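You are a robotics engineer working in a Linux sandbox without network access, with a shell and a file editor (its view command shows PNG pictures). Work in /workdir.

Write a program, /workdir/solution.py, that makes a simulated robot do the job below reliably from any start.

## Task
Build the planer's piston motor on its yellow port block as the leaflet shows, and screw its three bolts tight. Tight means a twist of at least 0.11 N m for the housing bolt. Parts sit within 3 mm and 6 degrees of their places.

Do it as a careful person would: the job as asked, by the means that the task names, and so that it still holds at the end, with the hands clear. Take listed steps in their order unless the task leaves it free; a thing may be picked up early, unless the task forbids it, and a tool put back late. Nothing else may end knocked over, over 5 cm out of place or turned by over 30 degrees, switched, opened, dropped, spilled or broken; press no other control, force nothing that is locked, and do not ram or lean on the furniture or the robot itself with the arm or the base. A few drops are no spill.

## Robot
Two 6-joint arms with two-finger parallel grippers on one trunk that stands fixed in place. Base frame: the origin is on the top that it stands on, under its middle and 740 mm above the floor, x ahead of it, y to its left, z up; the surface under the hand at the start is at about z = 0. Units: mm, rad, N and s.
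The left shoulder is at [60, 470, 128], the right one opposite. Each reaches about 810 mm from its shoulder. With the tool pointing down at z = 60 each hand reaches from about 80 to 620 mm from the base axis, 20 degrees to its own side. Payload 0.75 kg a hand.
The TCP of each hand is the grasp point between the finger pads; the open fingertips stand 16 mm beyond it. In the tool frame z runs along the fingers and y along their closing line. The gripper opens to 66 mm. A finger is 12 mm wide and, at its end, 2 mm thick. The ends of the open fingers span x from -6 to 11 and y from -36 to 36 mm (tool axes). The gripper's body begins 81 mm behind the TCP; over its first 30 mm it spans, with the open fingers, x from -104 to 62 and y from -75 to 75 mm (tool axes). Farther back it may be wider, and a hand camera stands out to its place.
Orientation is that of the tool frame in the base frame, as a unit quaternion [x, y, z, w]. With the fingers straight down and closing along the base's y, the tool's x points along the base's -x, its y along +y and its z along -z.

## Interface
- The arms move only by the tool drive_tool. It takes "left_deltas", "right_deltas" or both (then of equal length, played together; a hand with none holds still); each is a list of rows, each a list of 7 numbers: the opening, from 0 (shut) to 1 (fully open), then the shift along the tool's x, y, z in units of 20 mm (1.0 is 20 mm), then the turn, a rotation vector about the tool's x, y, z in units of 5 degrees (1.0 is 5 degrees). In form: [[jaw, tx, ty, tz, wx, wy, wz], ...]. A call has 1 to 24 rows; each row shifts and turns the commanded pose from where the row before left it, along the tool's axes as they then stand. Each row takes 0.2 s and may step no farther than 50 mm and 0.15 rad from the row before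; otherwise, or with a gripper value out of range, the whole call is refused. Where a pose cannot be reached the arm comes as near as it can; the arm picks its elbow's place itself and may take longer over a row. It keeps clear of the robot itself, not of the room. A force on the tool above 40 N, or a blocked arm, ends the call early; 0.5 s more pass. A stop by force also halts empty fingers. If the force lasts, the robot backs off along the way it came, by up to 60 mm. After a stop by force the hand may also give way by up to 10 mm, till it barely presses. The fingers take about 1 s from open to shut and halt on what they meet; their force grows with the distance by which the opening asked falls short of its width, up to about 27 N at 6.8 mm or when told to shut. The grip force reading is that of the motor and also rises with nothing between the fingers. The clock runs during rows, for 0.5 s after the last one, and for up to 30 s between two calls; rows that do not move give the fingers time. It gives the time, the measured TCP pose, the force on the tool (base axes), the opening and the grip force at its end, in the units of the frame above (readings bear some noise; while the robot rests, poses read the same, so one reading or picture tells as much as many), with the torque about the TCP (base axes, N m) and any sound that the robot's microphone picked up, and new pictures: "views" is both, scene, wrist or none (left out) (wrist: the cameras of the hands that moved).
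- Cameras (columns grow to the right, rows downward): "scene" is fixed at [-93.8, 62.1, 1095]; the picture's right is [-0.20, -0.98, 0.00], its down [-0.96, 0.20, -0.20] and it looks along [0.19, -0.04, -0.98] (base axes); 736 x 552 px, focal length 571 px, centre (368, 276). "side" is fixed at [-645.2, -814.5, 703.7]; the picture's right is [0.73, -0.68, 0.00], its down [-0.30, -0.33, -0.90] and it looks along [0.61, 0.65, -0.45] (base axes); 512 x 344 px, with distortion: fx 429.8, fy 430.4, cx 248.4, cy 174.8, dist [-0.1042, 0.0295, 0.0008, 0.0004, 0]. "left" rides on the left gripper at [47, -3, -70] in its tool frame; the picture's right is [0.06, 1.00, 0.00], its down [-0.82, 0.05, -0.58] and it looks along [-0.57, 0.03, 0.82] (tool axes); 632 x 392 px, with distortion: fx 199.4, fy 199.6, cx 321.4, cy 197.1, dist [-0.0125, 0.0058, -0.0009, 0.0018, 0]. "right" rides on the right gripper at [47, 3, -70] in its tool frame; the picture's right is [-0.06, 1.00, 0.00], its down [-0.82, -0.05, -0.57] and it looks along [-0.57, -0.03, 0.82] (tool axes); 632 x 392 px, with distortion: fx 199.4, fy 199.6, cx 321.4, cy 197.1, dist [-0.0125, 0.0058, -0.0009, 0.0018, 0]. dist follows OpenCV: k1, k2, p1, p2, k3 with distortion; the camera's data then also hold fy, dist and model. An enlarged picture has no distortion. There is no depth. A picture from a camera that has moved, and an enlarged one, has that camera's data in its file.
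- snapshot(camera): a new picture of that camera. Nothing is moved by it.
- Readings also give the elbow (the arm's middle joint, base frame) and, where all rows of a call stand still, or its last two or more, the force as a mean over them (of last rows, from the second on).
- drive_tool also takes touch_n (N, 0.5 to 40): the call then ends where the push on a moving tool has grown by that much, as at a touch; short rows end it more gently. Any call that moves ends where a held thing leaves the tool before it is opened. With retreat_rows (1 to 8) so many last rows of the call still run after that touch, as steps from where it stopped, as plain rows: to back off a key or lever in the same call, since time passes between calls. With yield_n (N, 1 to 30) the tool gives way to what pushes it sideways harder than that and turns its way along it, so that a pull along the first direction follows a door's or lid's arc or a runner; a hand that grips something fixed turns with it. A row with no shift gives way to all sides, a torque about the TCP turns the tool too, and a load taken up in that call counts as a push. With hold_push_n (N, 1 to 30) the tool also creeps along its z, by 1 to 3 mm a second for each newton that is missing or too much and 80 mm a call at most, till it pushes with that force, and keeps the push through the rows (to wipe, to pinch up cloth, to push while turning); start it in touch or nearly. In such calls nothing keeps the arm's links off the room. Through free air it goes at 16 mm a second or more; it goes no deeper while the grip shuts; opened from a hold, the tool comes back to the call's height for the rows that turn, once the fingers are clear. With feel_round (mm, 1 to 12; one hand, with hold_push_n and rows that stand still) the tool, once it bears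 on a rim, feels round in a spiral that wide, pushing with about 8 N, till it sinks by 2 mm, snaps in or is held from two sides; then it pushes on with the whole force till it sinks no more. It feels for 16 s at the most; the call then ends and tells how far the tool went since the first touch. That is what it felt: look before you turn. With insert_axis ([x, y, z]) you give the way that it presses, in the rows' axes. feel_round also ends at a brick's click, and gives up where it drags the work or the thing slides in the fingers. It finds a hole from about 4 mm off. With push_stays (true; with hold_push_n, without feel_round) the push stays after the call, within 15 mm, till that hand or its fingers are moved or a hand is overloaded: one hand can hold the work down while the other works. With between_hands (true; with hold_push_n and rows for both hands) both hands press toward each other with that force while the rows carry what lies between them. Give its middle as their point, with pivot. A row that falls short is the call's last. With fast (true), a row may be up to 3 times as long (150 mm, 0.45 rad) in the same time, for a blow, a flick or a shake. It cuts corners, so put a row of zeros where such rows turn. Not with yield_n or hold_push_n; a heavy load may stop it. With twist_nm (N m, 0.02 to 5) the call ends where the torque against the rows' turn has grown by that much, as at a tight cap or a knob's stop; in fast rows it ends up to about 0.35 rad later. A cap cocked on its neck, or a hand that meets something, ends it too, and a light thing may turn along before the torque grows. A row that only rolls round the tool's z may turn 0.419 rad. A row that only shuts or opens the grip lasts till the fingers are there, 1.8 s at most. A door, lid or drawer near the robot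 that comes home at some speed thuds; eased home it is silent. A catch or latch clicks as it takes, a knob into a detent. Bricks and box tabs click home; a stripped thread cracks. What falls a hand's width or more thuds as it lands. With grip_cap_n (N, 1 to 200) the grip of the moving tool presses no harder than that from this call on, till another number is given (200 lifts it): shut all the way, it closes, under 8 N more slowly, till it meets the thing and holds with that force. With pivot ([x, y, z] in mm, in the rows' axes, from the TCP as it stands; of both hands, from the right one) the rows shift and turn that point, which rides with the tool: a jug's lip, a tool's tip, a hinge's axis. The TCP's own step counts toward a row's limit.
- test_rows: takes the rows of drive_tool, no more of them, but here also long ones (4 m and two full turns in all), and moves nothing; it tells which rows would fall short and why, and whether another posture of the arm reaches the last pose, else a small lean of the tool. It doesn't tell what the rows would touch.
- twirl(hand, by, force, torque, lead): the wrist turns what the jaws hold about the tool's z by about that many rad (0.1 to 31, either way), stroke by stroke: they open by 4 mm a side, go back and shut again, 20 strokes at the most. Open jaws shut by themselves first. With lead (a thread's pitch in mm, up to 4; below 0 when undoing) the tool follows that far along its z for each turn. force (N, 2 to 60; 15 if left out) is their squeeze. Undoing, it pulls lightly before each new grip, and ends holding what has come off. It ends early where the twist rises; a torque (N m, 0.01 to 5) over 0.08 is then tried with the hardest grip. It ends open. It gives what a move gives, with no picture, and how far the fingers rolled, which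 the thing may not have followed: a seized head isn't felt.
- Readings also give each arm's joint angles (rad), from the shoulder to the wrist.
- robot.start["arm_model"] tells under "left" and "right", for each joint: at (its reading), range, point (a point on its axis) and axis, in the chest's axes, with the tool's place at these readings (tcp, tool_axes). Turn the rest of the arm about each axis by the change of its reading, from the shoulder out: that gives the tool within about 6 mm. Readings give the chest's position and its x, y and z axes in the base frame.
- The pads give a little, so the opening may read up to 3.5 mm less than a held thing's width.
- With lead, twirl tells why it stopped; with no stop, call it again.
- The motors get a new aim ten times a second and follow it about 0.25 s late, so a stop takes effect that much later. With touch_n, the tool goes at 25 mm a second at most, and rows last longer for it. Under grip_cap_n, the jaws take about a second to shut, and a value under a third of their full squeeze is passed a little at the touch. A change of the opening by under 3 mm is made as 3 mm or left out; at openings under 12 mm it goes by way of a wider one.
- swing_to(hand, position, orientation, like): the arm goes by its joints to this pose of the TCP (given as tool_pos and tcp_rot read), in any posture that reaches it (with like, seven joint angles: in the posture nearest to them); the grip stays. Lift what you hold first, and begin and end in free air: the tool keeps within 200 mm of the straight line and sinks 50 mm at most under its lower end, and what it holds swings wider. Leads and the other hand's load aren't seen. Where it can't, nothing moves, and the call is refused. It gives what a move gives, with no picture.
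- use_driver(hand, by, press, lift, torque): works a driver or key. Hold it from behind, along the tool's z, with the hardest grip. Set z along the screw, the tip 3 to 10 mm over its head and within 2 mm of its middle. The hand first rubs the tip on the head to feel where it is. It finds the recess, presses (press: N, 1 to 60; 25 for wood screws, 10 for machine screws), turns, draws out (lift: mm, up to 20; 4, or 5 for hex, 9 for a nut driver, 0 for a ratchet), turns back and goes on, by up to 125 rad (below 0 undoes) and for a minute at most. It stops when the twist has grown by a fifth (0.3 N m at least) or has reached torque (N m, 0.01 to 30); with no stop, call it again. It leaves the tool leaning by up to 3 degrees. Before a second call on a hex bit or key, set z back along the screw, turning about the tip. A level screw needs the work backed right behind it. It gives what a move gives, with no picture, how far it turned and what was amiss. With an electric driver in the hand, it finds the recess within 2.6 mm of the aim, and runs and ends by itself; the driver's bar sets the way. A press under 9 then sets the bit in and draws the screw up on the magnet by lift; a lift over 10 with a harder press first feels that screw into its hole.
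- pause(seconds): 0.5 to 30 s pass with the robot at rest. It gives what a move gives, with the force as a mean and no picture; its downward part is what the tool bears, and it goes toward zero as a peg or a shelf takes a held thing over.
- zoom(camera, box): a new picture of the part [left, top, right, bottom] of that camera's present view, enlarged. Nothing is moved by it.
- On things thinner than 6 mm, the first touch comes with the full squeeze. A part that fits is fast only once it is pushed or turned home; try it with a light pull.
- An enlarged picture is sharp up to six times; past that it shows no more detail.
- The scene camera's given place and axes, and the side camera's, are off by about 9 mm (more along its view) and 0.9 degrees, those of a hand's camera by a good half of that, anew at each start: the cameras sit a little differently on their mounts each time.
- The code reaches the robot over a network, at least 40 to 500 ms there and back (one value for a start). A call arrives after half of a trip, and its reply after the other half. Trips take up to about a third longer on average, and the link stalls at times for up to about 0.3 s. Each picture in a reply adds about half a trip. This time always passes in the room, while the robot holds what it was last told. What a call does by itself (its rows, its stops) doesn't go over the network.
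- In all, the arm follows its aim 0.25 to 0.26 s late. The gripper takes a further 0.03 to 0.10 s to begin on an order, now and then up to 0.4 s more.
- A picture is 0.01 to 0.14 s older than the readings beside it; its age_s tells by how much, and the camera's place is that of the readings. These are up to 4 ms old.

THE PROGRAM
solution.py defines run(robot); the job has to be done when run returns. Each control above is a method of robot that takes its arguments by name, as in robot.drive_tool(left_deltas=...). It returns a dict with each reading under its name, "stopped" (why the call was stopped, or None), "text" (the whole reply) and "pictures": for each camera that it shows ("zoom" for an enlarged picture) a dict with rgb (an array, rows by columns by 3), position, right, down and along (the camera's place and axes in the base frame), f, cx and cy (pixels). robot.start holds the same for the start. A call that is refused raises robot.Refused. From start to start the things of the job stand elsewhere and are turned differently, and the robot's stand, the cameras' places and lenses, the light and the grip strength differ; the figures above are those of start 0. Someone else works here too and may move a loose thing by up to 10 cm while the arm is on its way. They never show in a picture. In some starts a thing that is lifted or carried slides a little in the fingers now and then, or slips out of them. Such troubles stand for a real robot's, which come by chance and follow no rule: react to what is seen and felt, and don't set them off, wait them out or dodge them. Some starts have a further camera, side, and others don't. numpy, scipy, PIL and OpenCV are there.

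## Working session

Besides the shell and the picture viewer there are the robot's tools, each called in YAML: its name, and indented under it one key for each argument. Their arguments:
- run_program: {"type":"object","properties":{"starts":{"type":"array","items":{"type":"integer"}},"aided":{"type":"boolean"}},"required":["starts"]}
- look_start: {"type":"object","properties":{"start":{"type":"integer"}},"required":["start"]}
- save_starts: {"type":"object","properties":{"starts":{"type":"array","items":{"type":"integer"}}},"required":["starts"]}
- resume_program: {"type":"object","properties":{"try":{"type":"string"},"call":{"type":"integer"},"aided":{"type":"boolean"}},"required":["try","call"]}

Start 0 reads:
time: 0.0
left_tool_pos: [395.5, 470.5, 204.3]
left_tcp_rot: [0.0, 1.0, 0.0, -0.005]
left_force: [0.2, 0.3, 0.5]
left_ft_torque: [-0.02, -0.03, -0.02]
left_grip_width: 66.0
left_grasp_force: 0.0
left_joint angles: [-0.002, -0.068, 0.0, 1.73, 0.0, 1.491, -0.003]
left_elbow: [99.1, 469.9, 431.0]
right_tool_pos: [279.5, -311.8, 352.8]
right_tcp_rot: [-0.001, 1.0, -0.003, -0.003]
right_force: [-1.1, 0.0, -0.1]
right_ft_torque: [0.0, 0.06, -0.02]
right_grip_width: 66.0
right_grasp_force: 0.0
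right_joint angles: [0.625, -0.208, 0.0, 1.37, -0.002, 1.986, 0.623]
right_elbow: [57.0, -471.9, 434.0]
chest position: [0.1, -0.1, 127.9]
chest axes: [[1.0, 0.0, 0.0], [0.0, 1.0, 0.0], [0.0, 0.0, 1.0]]
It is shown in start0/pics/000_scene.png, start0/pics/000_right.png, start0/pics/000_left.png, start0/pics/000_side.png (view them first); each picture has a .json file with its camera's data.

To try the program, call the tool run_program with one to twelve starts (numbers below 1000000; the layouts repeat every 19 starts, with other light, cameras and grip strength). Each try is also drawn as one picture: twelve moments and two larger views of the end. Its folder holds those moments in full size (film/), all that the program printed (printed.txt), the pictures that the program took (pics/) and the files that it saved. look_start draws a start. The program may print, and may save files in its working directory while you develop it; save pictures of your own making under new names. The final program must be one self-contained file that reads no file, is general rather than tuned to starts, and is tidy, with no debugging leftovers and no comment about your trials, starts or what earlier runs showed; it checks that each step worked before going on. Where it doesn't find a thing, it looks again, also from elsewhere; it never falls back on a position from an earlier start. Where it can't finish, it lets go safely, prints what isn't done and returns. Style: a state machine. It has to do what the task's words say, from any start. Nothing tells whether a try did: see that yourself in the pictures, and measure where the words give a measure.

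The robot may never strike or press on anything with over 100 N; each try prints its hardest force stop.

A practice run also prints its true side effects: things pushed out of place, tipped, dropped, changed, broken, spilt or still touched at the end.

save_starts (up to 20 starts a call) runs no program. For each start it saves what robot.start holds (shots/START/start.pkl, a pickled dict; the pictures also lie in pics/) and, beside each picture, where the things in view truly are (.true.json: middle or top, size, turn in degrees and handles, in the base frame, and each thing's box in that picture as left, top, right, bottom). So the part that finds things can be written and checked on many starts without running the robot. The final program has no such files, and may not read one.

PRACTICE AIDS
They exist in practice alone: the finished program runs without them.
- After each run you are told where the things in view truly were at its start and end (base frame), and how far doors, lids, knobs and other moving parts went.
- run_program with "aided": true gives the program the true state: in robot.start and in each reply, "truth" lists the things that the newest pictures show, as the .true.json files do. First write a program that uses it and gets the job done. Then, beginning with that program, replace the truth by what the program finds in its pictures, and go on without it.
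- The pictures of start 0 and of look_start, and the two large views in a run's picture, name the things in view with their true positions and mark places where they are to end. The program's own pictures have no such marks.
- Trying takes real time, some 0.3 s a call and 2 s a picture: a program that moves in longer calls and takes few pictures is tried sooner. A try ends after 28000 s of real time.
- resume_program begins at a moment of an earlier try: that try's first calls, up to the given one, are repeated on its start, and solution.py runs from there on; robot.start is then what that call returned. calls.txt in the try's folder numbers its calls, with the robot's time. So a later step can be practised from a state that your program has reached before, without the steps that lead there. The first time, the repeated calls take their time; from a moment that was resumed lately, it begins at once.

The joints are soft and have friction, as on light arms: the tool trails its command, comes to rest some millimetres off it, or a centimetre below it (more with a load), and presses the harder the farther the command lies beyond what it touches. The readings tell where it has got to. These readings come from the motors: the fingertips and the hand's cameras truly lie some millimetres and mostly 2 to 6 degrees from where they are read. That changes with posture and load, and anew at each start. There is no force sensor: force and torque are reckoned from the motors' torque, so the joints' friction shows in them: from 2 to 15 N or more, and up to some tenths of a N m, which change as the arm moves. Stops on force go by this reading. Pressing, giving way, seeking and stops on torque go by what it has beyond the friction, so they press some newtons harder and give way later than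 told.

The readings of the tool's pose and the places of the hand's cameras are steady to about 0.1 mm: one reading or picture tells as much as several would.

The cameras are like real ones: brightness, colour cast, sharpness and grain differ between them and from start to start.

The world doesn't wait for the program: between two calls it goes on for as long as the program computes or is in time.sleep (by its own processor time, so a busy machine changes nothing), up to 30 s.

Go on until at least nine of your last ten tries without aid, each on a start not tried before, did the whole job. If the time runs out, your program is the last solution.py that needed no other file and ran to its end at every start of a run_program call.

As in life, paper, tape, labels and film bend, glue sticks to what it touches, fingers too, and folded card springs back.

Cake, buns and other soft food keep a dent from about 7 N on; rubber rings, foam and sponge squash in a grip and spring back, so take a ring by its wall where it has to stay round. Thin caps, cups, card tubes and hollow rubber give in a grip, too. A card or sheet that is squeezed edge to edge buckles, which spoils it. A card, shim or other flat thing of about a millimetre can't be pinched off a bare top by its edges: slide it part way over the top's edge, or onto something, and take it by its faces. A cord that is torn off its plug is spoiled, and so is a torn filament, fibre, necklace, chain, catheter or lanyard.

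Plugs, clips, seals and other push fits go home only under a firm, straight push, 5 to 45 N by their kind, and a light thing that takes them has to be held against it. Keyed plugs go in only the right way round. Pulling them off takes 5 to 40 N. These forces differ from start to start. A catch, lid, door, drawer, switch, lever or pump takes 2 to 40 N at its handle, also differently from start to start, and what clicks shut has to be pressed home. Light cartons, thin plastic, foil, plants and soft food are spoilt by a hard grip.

```bash
cd /workdir; ls -laR . | head -60; cat start0/pics/*.json; nproc; free -g; python3 --version; pip list 2>/dev/null | head -50
```

```text
.:
total 16
drwxr-xr-x  4 agent agent 4096 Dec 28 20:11 .
drwxr-xr-x 22 root  root  4096 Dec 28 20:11 ..
drwxr-xr-x  2 agent agent 4096 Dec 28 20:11 pics
drwxr-xr-x  3 agent agent 4096 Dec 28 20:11 start0

./pics:
total 8
drwxr-xr-x 2 agent agent 4096 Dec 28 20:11 .
drwxr-xr-x 4 agent agent 4096 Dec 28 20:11 ..

./start0:
total 12
drwxr-xr-x 3 agent agent 4096 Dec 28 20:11 .
drwxr-xr-x 4 agent agent 4096 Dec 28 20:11 ..
drwxr-xr-x 2 agent agent 4096 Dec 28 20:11 pics

./start0/pics:
total 1524
drwxr-xr-x 2 agent agent   4096 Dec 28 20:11 .
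drwxr-xr-x 3 agent agent   4096 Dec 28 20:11 ..
-rw-r--r-- 1 agent agent    273 Jan  1  1970 000_left.json
-rw-r--r-- 1 agent agent 302885 Jan  1  1970 000_left.png
-rw-r--r-- 1 agent agent    276 Jan  1  1970 000_right.json
-rw-r--r-- 1 agent agent 389037 Jan  1  1970 000_right.png
-rw-r--r-- 1 agent agent    196 Jan  1  1970 000_scene.json
-rw-r--r-- 1 agent agent 559970 Jan  1  1970 000_scene.png
-rw-r--r-- 1 agent agent    274 Jan  1  1970 000_side.json
-rw-r--r-- 1 agent agent 279392 Jan  1  1970 000_side.png
{"position": [348.3, 468.6, 274.1], "right": [-0.0604, 0.9982, 0.0014], "down": [0.8226, 0.0489, 0.5666], "along": [0.5655, 0.0354, -0.824], "f": 199.4, "cx": 321.4, "cy": 197.1, "fy": 199.6, "dist": [-0.0125, 0.0058, -0.0009, 0.0018, 0], "model": "radial", "age_s": 0.057}{"position": [232.6, -308.0, 422.5], "right": [0.0577, 0.9983, -0.005], "down": [0.8201, -0.0446, 0.5705], "along": [0.5693, -0.0369, -0.8214], "f": 199.4, "cx": 321.4, "cy": 197.1, "fy": 199.6, "dist": [-0.0125, 0.0058, -0.0009, 0.0018, 0], "model": "radial", "age_s": 0.036}{"position": [-93.8, 62.1, 1095.0], "right": [-0.2003, -0.9797, 0.0], "down": [-0.9608, 0.1964, -0.1958], "along": [0.1918, -0.0392, -0.9806], "f": 571.3, "cx": 368.0, "cy": 276.0, "age_s": 0.078}{"position": [-645.2, -814.5, 703.7], "right": [0.7302, -0.6832, 0.0], "down": [-0.3048, -0.3257, -0.895], "along": [0.6115, 0.6535, -0.4461], "f": 429.8, "cx": 248.4, "cy": 174.8, "fy": 430.4, "dist": [-0.1042, 0.0295, 0.0008, 0.0004, 0], "model": "radial", "age_s": 0.057}2
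               total        used        free      shared  buff/cache   available
Mem:               3           0           3           0           0           3
Swap:              0           0           0
Python 3.13.15
```

View /workdir/start0/pics/000_scene.png

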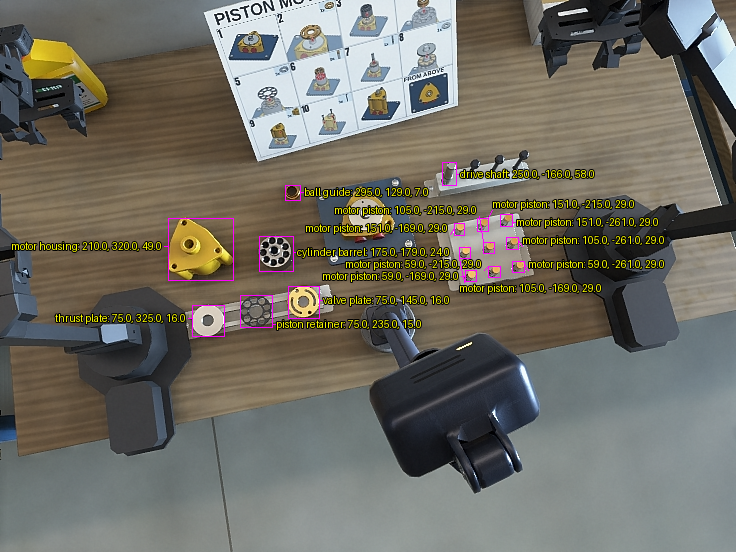

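View /workdir/start0/pics/000_right.png

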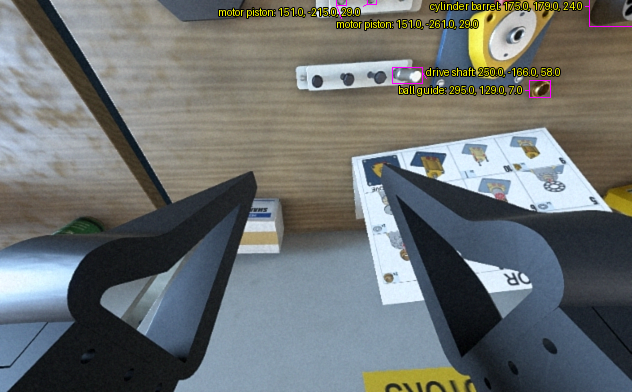

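View /workdir/start0/pics/000_left.png

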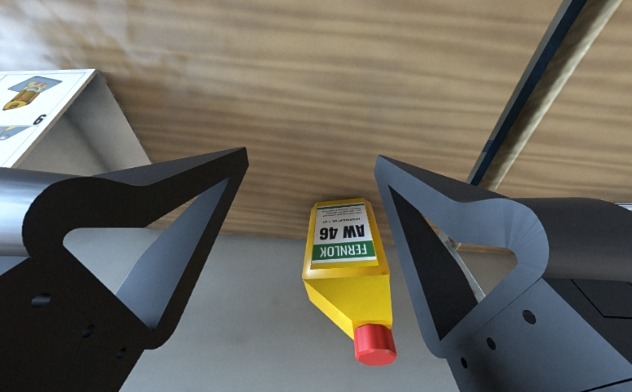

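View /workdir/start0/pics/000_side.png

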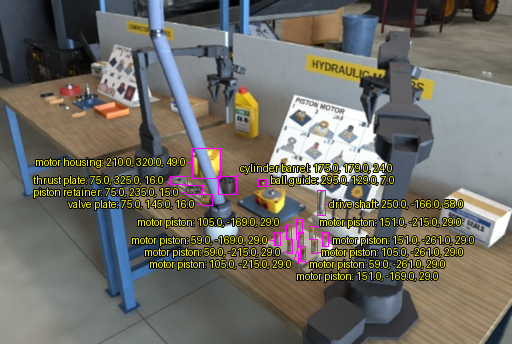

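```bash
cd /workdir; cat > solution.py <<'EOF'
import numpy as np
from PIL import Image
def run(robot):
    s = robot.start
    print({k:v for k,v in s.items() if k not in('pictures',)})
    boxes = [[200,0,330,90],[320,0,460,90],[220,70,350,165],[340,40,470,135],[200,0,470,170],
             [310,165,430,270],[420,140,540,220],[430,200,540,295],[160,205,300,290],[180,280,340,345],[260,170,330,220]]
    for i,b in enumerate(boxes):
        r = robot.zoom(camera='scene', box=b)
        p = r['pictures']['zoom']
        print(i, {k:v for k,v in p.items() if k!='rgb'}, p['rgb'].shape, r['text'])
        Image.fromarray(p['rgb']).save(f'z{i}.png')
EOF
```

```text
(no output)
```

run_program:
  starts: [0]
  aided: true

```text
start 0: the program ran to its end; ended at 8 s after 11 calls; force stops 0; side effects: none; picture: runs/001_start0/film.png
truly, at the start (base frame, mm): valve plate middle [75.0, 145.0, 16.0], turned -70.0 degrees; cylinder barrel middle [175.0, 179.0, 24.0], turned -86.0 degrees; ball guide middle [295.0, 129.0, 7.0], turned -108.0 degrees; piston retainer middle [75.0, 235.0, 15.0], turned -90.0 degrees; motor piston middle [59.0, -169.0, 29.0], turned -90.0 degrees; motor piston middle [59.0, -215.0, 29.0], turned -90.0 degrees; motor piston middle [59.0, -261.0, 29.0], turned -90.0 degrees; motor piston middle [105.0, -169.0, 29.0], turned -90.0 degrees; motor piston middle [105.0, -215.0, 29.0], turned -90.0 degrees; motor piston middle [105.0, -261.0, 29.0], turned -90.0 degrees; motor piston middle [151.0, -169.0, 29.0], turned -90.0 degrees; motor piston middle [151.0, -215.0, 29.0], turned -90.0 degrees; motor piston middle [151.0, -261.0, 29.0], turned -90.0 degrees; drive shaft middle [250.0, -166.0, 58.0], turned -90.0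 degrees; thrust plate middle [75.0, 325.0, 16.0], turned -90.0 degrees; motor housing middle [210.0, 320.0, 49.0], turned -80.0 degrees
truly, at the end (base frame, mm): valve plate middle [75.0, 145.0, 16.0], turned -70.0 degrees; cylinder barrel middle [175.0, 179.0, 24.0], turned -86.0 degrees; ball guide middle [295.0, 129.0, 7.0], turned -108.0 degrees; piston retainer middle [75.0, 235.0, 15.0], turned -90.0 degrees; motor piston middle [59.0, -169.0, 29.0], turned -90.0 degrees; motor piston middle [59.0, -215.0, 29.0], turned -90.0 degrees; motor piston middle [59.0, -261.0, 29.0], turned -90.0 degrees; motor piston middle [105.0, -169.0, 29.0], turned -90.0 degrees; motor piston middle [105.0, -215.0, 29.0], turned -90.0 degrees; motor piston middle [105.0, -261.0, 29.0], turned -90.0 degrees; motor piston middle [151.0, -169.0, 29.0], turned -90.0 degrees; motor piston middle [151.0, -215.0, 29.0], turned -90.0 degrees; motor piston middle [151.0, -261.0, 29.0], turned -90.0 degrees; drive shaft middle [250.0, -166.0, 58.0], turned -90.0 degrees; thrust plate middle [75.0, 325.0, 16.0], turned -90.0 degrees; motor housing middle [210.0, 320.0, 49.0], turned -80.0 degrees
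, 'f': 3234.6, 'cx': 837.9, 'cy': 1173.4, 'age_s': 0.047} (552, 736, 3) 5.66 times; it has an f, cx and cy of its own
3 {'position': array([ -93.8,   62.1, 1095. ]), 'right': array([-0.2003, -0.9797,  0.    ]), 'down': array([-0.9608,  0.1964, -0.1958]), 'along': array([ 0.1918, -0.0392, -0.9806]), 'f': 3234.6, 'cx': 158.5, 'cy': 1343.2, 'age_s': 0.107} (552, 736, 3) 5.66 times; it has an f, cx and cy of its own
4 {'position': array([ -93.8,   62.1, 1095. ]), 'right': array([-0.2003, -0.9797,  0.    ]), 'down': array([-0.9608,  0.1964, -0.1958]), 'along': array([ 0.1918, -0.0392, -0.9806]), 'f': 1557.4, 'cx': 458.0, 'cy': 752.4, 'age_s': 0.053} (552, 736, 3) 2.73 times; it has an f, cx and cy of its own
5 {'position': array([ -93.8,   62.1, 1095. ]), 'right': array([-0.2003, -0.9797,  0.    ]), 'down': array([-0.9608,  0.1964, -0.1958]), 'along': array([ 0.1918, -0.0392, -0.9806]), 'f': 3003.5, 'cx': 357.5, 'cy': 583.5, 'age_s': 0.057} (552, 736, 3) 5.26 times; it has an f, cx and cy of its own
6 {'position': array([ -93.8,   62.1, 1095. ]), 'right': array([-0.2003, -0.9797,  0.    ]), 'down': array([-0.9608,  0.1964, -0.1958]), 'along': array([ 0.1918, -0.0392, -0.9806]), 'f': 3504.1, 'cx': -318.9, 'cy': 864.8, 'age_s': 0.1} (552, 736, 3) 6.13 times; it has an f, cx and cy of its own
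7 {'position': array([ -93.8,   62.1, 1095. ]), 'right': array([-0.2003, -0.9797,  0.    ]), 'down': array([-0.9608,  0.1964, -0.1958]), 'along': array([ 0.1918, -0.0392, -0.9806]), 'f': 3319.7, 'cx': -311.8, 'cy': 441.6, 'age_s': 0.076} (552, 736, 3) 5.81 times; it has an f, cx and cy of its own
8 {'position': array([ -93.8,   62.1, 1095. ]), 'right': array([-0.2003, -0.9797,  0.    ]), 'down': array([-0.9608,  0.1964, -0.1958]), 'along': array([ 0.1918, -0.0392, -0.9806]), 'f': 3003.5, 'cx': 1093.5, 'cy': 425.8, 'age_s': 0.042} (552, 736, 3) 5.26 times; it has an f, cx and cy of its own
9 {'position': array([ -93.8,   62.1, 1095. ]), 'right': array([-0.2003, -0.9797,  0.    ]), 'down': array([-0.9608,  0.1964, -0.1958]), 'along': array([ 0.1918, -0.0392, -0.9806]), 'f': 2628.1, 'cx': 864.8, 'cy': 108.1, 'age_s': 0.096} (552, 736, 3) 4.60 times; it has an f, cx and cy of its own
10 {'position': array([ -93.8,   62.1, 1095. ]), 'right': array([-0.2003, -0.9797,  0.    ]), 'down': array([-0.9608,  0.1964, -0.1958]), 'along': array([ 0.1918, -0.0392, -0.9806]), 'f': 6007.1, 'cx': 1135.5, 'cy': 1127.7, 'age_s': 0.045} (552, 736, 3) 10.51 times; it has an f, cx and cy of its own
```

save_starts:
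  starts: [0,1,2,3,4,5,6,7,8,9,10,11,12,13,14,15,16,17,18]

```text
shots/0: start.pkl, pics/000_scene.true.json, pics/000_right.true.json, pics/000_left.true.json, pics/000_side.true.json
shots/1: start.pkl, pics/000_scene.true.json, pics/000_right.true.json, pics/000_left.true.json, pics/000_side.true.json
shots/2: start.pkl, pics/000_scene.true.json, pics/000_right.true.json, pics/000_left.true.json, pics/000_side.true.json
shots/3: start.pkl, pics/000_scene.true.json, pics/000_right.true.json, pics/000_left.true.json, pics/000_side.true.json
shots/4: start.pkl, pics/000_scene.true.json, pics/000_right.true.json, pics/000_left.true.json, pics/000_side.true.json
shots/5: start.pkl, pics/000_scene.true.json, pics/000_right.true.json, pics/000_left.true.json, pics/000_side.true.json
shots/6: start.pkl, pics/000_scene.true.json, pics/000_right.true.json, pics/000_left.true.json, pics/000_side.true.json
shots/7: start.pkl, pics/000_scene.true.json, pics/000_right.true.json, pics/000_left.true.json, pics/000_side.true.json
shots/8: start.pkl, pics/000_scene.true.json, pics/000_right.true.json, pics/000_left.true.json, pics/000_side.true.json
shots/9: start.pkl, pics/000_scene.true.json, pics/000_right.true.json, pics/000_left.true.json, pics/000_side.true.json
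shots/10: start.pkl, pics/000_scene.true.json, pics/000_right.true.json, pics/000_left.true.json, pics/000_side.true.json
shots/11: start.pkl, pics/000_scene.true.json, pics/000_right.true.json, pics/000_left.true.json, pics/000_side.true.json
shots/12: start.pkl, pics/000_scene.true.json, pics/000_right.true.json, pics/000_left.true.json, pics/000_side.true.json
shots/13: start.pkl, pics/000_scene.true.json, pics/000_right.true.json, pics/000_left.true.json, pics/000_side.true.json
shots/14: start.pkl, pics/000_scene.true.json, pics/000_right.true.json, pics/000_left.true.json, pics/000_side.true.json
shots/15: start.pkl, pics/000_scene.true.json, pics/000_right.true.json, pics/000_left.true.json, pics/000_side.true.json
shots/16: start.pkl, pics/000_scene.true.json, pics/000_right.true.json, pics/000_left.true.json, pics/000_side.true.json
shots/17: start.pkl, pics/000_scene.true.json, pics/000_right.true.json, pics/000_left.true.json, pics/000_side.true.json
shots/18: start.pkl, pics/000_scene.true.json, pics/000_right.true.json, pics/000_left.true.json, pics/000_side.true.json
```

```bash
cd /workdir; ls -R runs/001_start0 | head -50; head -c 6000 runs/001_start0/printed.txt; cat shots/0/pics/000_scene.true.json
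```

```text
runs/001_start0:
calls.txt
film
film.png
pics
printed.txt
solution.py
z0.png
z1.png
z10.png
z2.png
z3.png
z4.png
z5.png
z6.png
z7.png
z8.png
z9.png

runs/001_start0/film:
00_0s.png
01_0s.png
02_0s.png
03_5s.png
04_5s.png
05_5s.png
06_5s.png
07_5s.png
08_5s.png
09_8s.png
10_8s.png
11_8s.png

runs/001_start0/pics:
000_left.json
000_left.png
000_right.json
000_right.png
000_scene.json
000_scene.png
000_side.json
000_side.png
001_zoom.json
001_zoom.png
002_zoom.json
002_zoom.png
003_zoom.json
003_zoom.png
004_zoom.json
004_zoom.png
{'stopped': None, 'text': 'time: 0.0\nleft_tool_pos: [395.5, 470.5, 204.3]\nleft_tcp_rot: [0.0, 1.0, 0.0, -0.005]\nleft_force: [0.2, 0.3, 0.5]\nleft_ft_torque: [-0.02, -0.03, -0.02]\nleft_grip_width: 66.0\nleft_grasp_force: 0.0\nleft_joint angles: [-0.002, -0.068, 0.0, 1.73, 0.0, 1.491, -0.003]\nleft_elbow: [99.1, 469.9, 431.0]\nright_tool_pos: [279.5, -311.8, 352.8]\nright_tcp_rot: [-0.001, 1.0, -0.003, -0.003]\nright_force: [-1.1, 0.0, -0.1]\nright_ft_torque: [0.0, 0.06, -0.02]\nright_grip_width: 66.0\nright_grasp_force: 0.0\nright_joint angles: [0.625, -0.208, 0.0, 1.37, -0.002, 1.986, 0.623]\nright_elbow: [57.0, -471.9, 434.0]\nchest position: [0.1, -0.1, 127.9]\nchest axes: [[1.0, 0.0, 0.0], [0.0, 1.0, 0.0], [0.0, 0.0, 1.0]]', 'time': 0.0, 'left_tool_pos': [395.5, 470.5, 204.3], 'left_tcp_rot': [0.0, 1.0, 0.0, -0.005], 'left_force': [0.2, 0.3, 0.5], 'left_ft_torque': [-0.02, -0.03, -0.02], 'left_grip_width': 66.0, 'left_grasp_force': 0.0, 'left_joint angles': [-0.002, -0.068, 0.0, 1.73, 0.0, 1.491, -0.003], 'left_elbow': [99.1, 469.9, 431.0], 'right_tool_pos': [279.5, -311.8, 352.8], 'right_tcp_rot': [-0.001, 1.0, -0.003, -0.003], 'right_force': [-1.1, 0.0, -0.1], 'right_ft_torque': [0.0, 0.06, -0.02], 'right_grip_width': 66.0, 'right_grasp_force':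 0.0, 'right_joint angles': [0.625, -0.208, 0.0, 1.37, -0.002, 1.986, 0.623], 'right_elbow': [57.0, -471.9, 434.0], 'chest position': [0.1, -0.1, 127.9], 'chest axes': [[1.0, 0.0, 0.0], [0.0, 1.0, 0.0], [0.0, 0.0, 1.0]], 'truth': [{'name': 'valve plate', 'centre': [75.0, 145.0, 16.0], 'size': [59.0, 59.0, 5.0], 'yaw': -70.0, 'tilt': 0, 'foot_top_z': [13.0, 18.0]}, {'name': 'cylinder barrel', 'centre': [175.0, 179.0, 24.0], 'size': [60.0, 60.0, 48.0], 'yaw': -86.0, 'tilt': 0, 'foot_top_z': [0.0, 48.0]}, {'name': 'ball guide', 'centre': [295.0, 129.0, 7.0], 'size': [29.0, 29.0, 14.0], 'yaw': -108.0, 'tilt': 0, 'foot_top_z': [0.0, 14.0]}, {'name': 'piston retainer', 'centre': [75.0, 235.0, 15.0], 'size': [60.0, 60.0, 4.0], 'yaw': -90.0, 'tilt': 0, 'foot_top_z': [13.0, 17.0]}, {'name': 'motor piston', 'centre': [59.0, -169.0, 29.0], 'size': [14.0, 14.0, 49.0], 'yaw': -90.0, 'tilt': 0, 'foot_top_z': [4.0, 53.0]}, {'name': 'motor piston', 'centre': [59.0, -215.0, 29.0], 'size': [14.0, 14.0, 49.0], 'yaw': -90.0, 'tilt': 0, 'foot_top_z': [4.0, 53.0]}, {'name': 'motor piston', 'centre': [59.0, -261.0, 29.0], 'size': [14.0, 14.0, 49.0], 'yaw': -90.0, 'tilt': 0, 'foot_top_z': [4.0, 53.0]}, {'name': 'motor piston', 'centre': [105.0, -169.0, 29.0], 'size': [14.0, 14.0, 49.0], 'yaw': -90.0, 'tilt': 0, 'foot_top_z': [4.0, 53.0]}, {'name': 'motor piston', 'centre': [105.0, -215.0, 29.0], 'size': [14.0, 14.0, 49.0], 'yaw': -90.0, 'tilt': 0, 'foot_top_z': [4.0, 53.0]}, {'name': 'motor piston', 'centre': [105.0, -261.0, 29.0], 'size': [14.0, 14.0, 49.0], 'yaw': -90.0, 'tilt': 0, 'foot_top_z': [4.0, 53.0]}, {'name': 'motor piston', 'centre': [151.0, -169.0, 29.0], 'size': [14.0, 14.0, 49.0], 'yaw': -90.0, 'tilt': 0, 'foot_top_z': [4.0, 53.0]}, {'name': 'motor piston', 'centre': [151.0, -215.0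, 29.0], 'size': [14.0, 14.0, 49.0], 'yaw': -90.0, 'tilt': 0, 'foot_top_z': [4.0, 53.0]}, {'name': 'motor piston', 'centre': [151.0, -261.0, 29.0], 'size': [14.0, 14.0, 49.0], 'yaw': -90.0, 'tilt': 0, 'foot_top_z': [4.0, 53.0]}, {'name': 'drive shaft', 'centre': [250.0, -166.0, 58.0], 'size': [19.0, 19.0, 107.0], 'yaw': -90.0, 'tilt': 0, 'foot_top_z': [4.0, 111.0]}, {'name': 'thrust plate', 'centre': [75.0, 325.0, 16.0], 'size': [59.0, 59.0, 5.0], 'yaw': -90.0, 'tilt': 0, 'foot_top_z': [13.0, 18.0]}, {'name': 'motor housing', 'centre': [210.0, 320.0, 49.0], 'size': [101.0, 97.0, 98.0], 'yaw': -80.0, 'tilt': 0, 'foot_top_z': [0.0, 98.0]}], 'arm_model': {'left': {'at': [-0.00227, -0.06877, 0.0, 1.73014, 0.0007, 1.49051, -0.00297], 'range': [[-3.05433, 3.05433], [-1.81514, 1.22173], [0.0, 0.0], [0.03491, 3.10669], [-3.05433, 3.05433], [-1.8326, 2.19911], [-3.05433, 3.05433]], 'point': [[60.0, 470.0, -48.0], [60.0, 470.0, 0.0], [60.0, 470.0, 0.0], [98.8, 470.1, 303.4], [298.0, 470.5, 285.3], [397.6, 470.8, 276.2], [396.5, 470.7, 171.5]], 'axis': [[0.0, 0.0, -1.0], [-0.0022, 1.0, 0.0], [0.0, 0.0, 0.0], [-0.0022, 1.0, 0.0], [-0.9959, -0.0022, 0.0906], [-0.0023, 1.0, -0.0007], [0.0104, 0.0007, 0.9999]], 'slides': [False, False, False, False, False, False, False], 'tcp': [395.6, 470.6, 76.5], 'tool_axes': [[-1.0, -0.0001, 0.0096], [-0.0001, 1.0, -0.0007], [-0.0096, -0.0007, -1.0]]}, 'right': {'at': [0.62535, -0.20735, 0.0, 1.37096, -0.00175, 1.98653, 0.62238], 'range': [[-3.05433, 3.05433], [-1.81514, 1.22173], [0.0, 0.0], [0.03491, 3.10669], [-3.05433, 3.05433], [-1.8326, 2.19911], [-3.05433, 3.05433]], 'point': [[60.0, -470.0, -48.0], [60.0, -470.0, 0.0], [60.0, -470.0, 0.0], [57.2, -472.0, 305.9], [206.1, -364.5, 385.1], [280.5, -310.8, 424.7], [279.9, -311.4, 319.9]], 'axis':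 [[0.0, 0.0, 1.0], [-0.5854, 0.8107, 0.0], [0.0, 0.0, 0.0], [-0.5854, 0.8107, 0.0], [0.7445, 0.5375, 0.396], [-0.5849, 0.8111, -0.0015], [-0.0061, -0.0063, -1.0]], 'slides': [False, False, False, False, False, False, False], 'tcp': [279.4, -312.0, 224.9], 'tool_axes': [[-1.0, -0.0015, 0.0053], [-0.0016, 1.0, -0.0063], [-0.0053, -0.0063, -1.0]]}}}
0 {'position': array([ -93.8,   62.1, 1095. ]), 'right': array([-0.2003, -0.9797,  0.    ]), 'down': array([-0.9608,  0.1964, -0.1958]), 'along': array([ 0.1918, -0.0392, -0.9806]), 'f': 3234.6, 'cx': 951.1, 'cy': 1562.6, 'age_s': 0.097} (552, 736, 3) 5.66 times; it has an f, cx and cy of its own
1 {'position': array([ -93.8,   62.1, 1095. ]), 'right': array([-0.2003, -0.9797,  0.    ]), 'down': array([-0.9608,  0.1964, -0.1958]), 'along': array([ 0.1918, -0.0392, -0.9806]), 'f': 3003.5, 'cx': 252.3, 'cy': 1451.0, 'age_s': 0.09} (552, 736, 3) 5.26 times; it has an f, cx and cy of its own
2 {'position': array([ -93.8,   62.1, 1095. ]), 'right': array([-0.2003, -0.9797,  0.    ]), 'down': array([-0.9608,  0.1964, -0.1958]), 'along': array([ 0.1918, -0.0392, -0.9806{"time_s": 0.0, "things": [{"name": "valve plate", "centre": [75.0, 145.0, 16.0], "size": [59.0, 59.0, 5.0], "yaw": -70.0, "tilt": 0, "foot_top_z": [13.0, 18.0], "box": [288, 286, 319, 318]}, {"name": "cylinder barrel", "centre": [175.0, 179.0, 24.0], "size": [60.0, 60.0, 48.0], "yaw": -86.0, "tilt": 0, "foot_top_z": [0.0, 48.0], "box": [259, 236, 293, 271]}, {"name": "ball guide", "centre": [295.0, 129.0, 7.0], "size": [29.0, 29.0, 14.0], "yaw": -108.0, "tilt": 0, "foot_top_z": [0.0, 14.0], "box": [285, 185, 300, 200]}, {"name": "piston retainer", "centre": [75.0, 235.0, 15.0], "size": [60.0, 60.0, 4.0], "yaw": -90.0, "tilt": 0, "foot_top_z": [13.0, 17.0], "box": [240,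 295, 272, 327]}, {"name": "motor piston", "centre": [59.0, -169.0, 29.0], "size": [14.0, 14.0, 49.0], "yaw": -90.0, "tilt": 0, "foot_top_z": [4.0, 53.0], "box": [465, 270, 476, 281]}, {"name": "motor piston", "centre": [59.0, -215.0, 29.0], "size": [14.0, 14.0, 49.0], "yaw": -90.0, "tilt": 0, "foot_top_z": [4.0, 53.0], "box": [488, 266, 500, 277]}, {"name": "motor piston", "centre": [59.0, -261.0, 29.0], "size": [14.0, 14.0, 49.0], "yaw": -90.0, "tilt": 0, "foot_top_z": [4.0, 53.0], "box": [512, 261, 524, 272]}, {"name": "motor piston", "centre": [105.0, -169.0, 29.0], "size": [14.0, 14.0, 49.0], "yaw": -90.0, "tilt": 0, "foot_top_z": [4.0, 53.0], "box": [459, 247, 470, 258]}, {"name": "motor piston", "centre": [105.0, -215.0, 29.0], "size": [14.0, 14.0, 49.0], "yaw": -90.0, "tilt": 0, "foot_top_z": [4.0, 53.0], "box": [483, 242, 494, 253]}, {"name": "motor piston", "centre": [105.0, -261.0, 29.0], "size": [14.0, 14.0, 49.0], "yaw": -90.0, "tilt": 0, "foot_top_z": [4.0, 53.0], "box": [506, 237, 518, 249]}, {"name": "motor piston", "centre": [151.0, -169.0, 29.0], "size": [14.0, 14.0, 49.0], "yaw": -90.0, "tilt": 0, "foot_top_z": [4.0, 53.0], "box": [454, 223, 464, 235]}, {"name": "motor piston", "centre": [151.0, -215.0, 29.0], "size": [14.0, 14.0, 49.0], "yaw": -90.0, "tilt": 0, "foot_top_z": [4.0, 53.0], "box": [477, 218, 488, 231]}, {"name": "motor piston", "centre": [151.0, -261.0, 29.0], "size": [14.0, 14.0, 49.0], "yaw": -90.0, "tilt": 0, "foot_top_z": [4.0, 53.0], "box": [500, 214, 512, 226]}, {"name": "drive shaft", "centre": [250.0, -166.0, 58.0], "size": [19.0, 19.0, 107.0], "yaw": -90.0, "tilt": 0, "foot_top_z": [4.0, 111.0], "box": [442, 162, 456, 185]}, {"name": "thrust plate", "centre": [75.0, 325.0, 16.0], "size": [59.0, 59.0, 5.0], "yaw": -90.0, "tilt":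 0, "foot_top_z": [13.0, 18.0], "box": [192, 305, 224, 336]}, {"name": "motor housing", "centre": [210.0, 320.0, 49.0], "size": [101.0, 97.0, 98.0], "yaw": -80.0, "tilt": 0, "foot_top_z": [0.0, 98.0], "box": [168, 218, 233, 280]}]}
```

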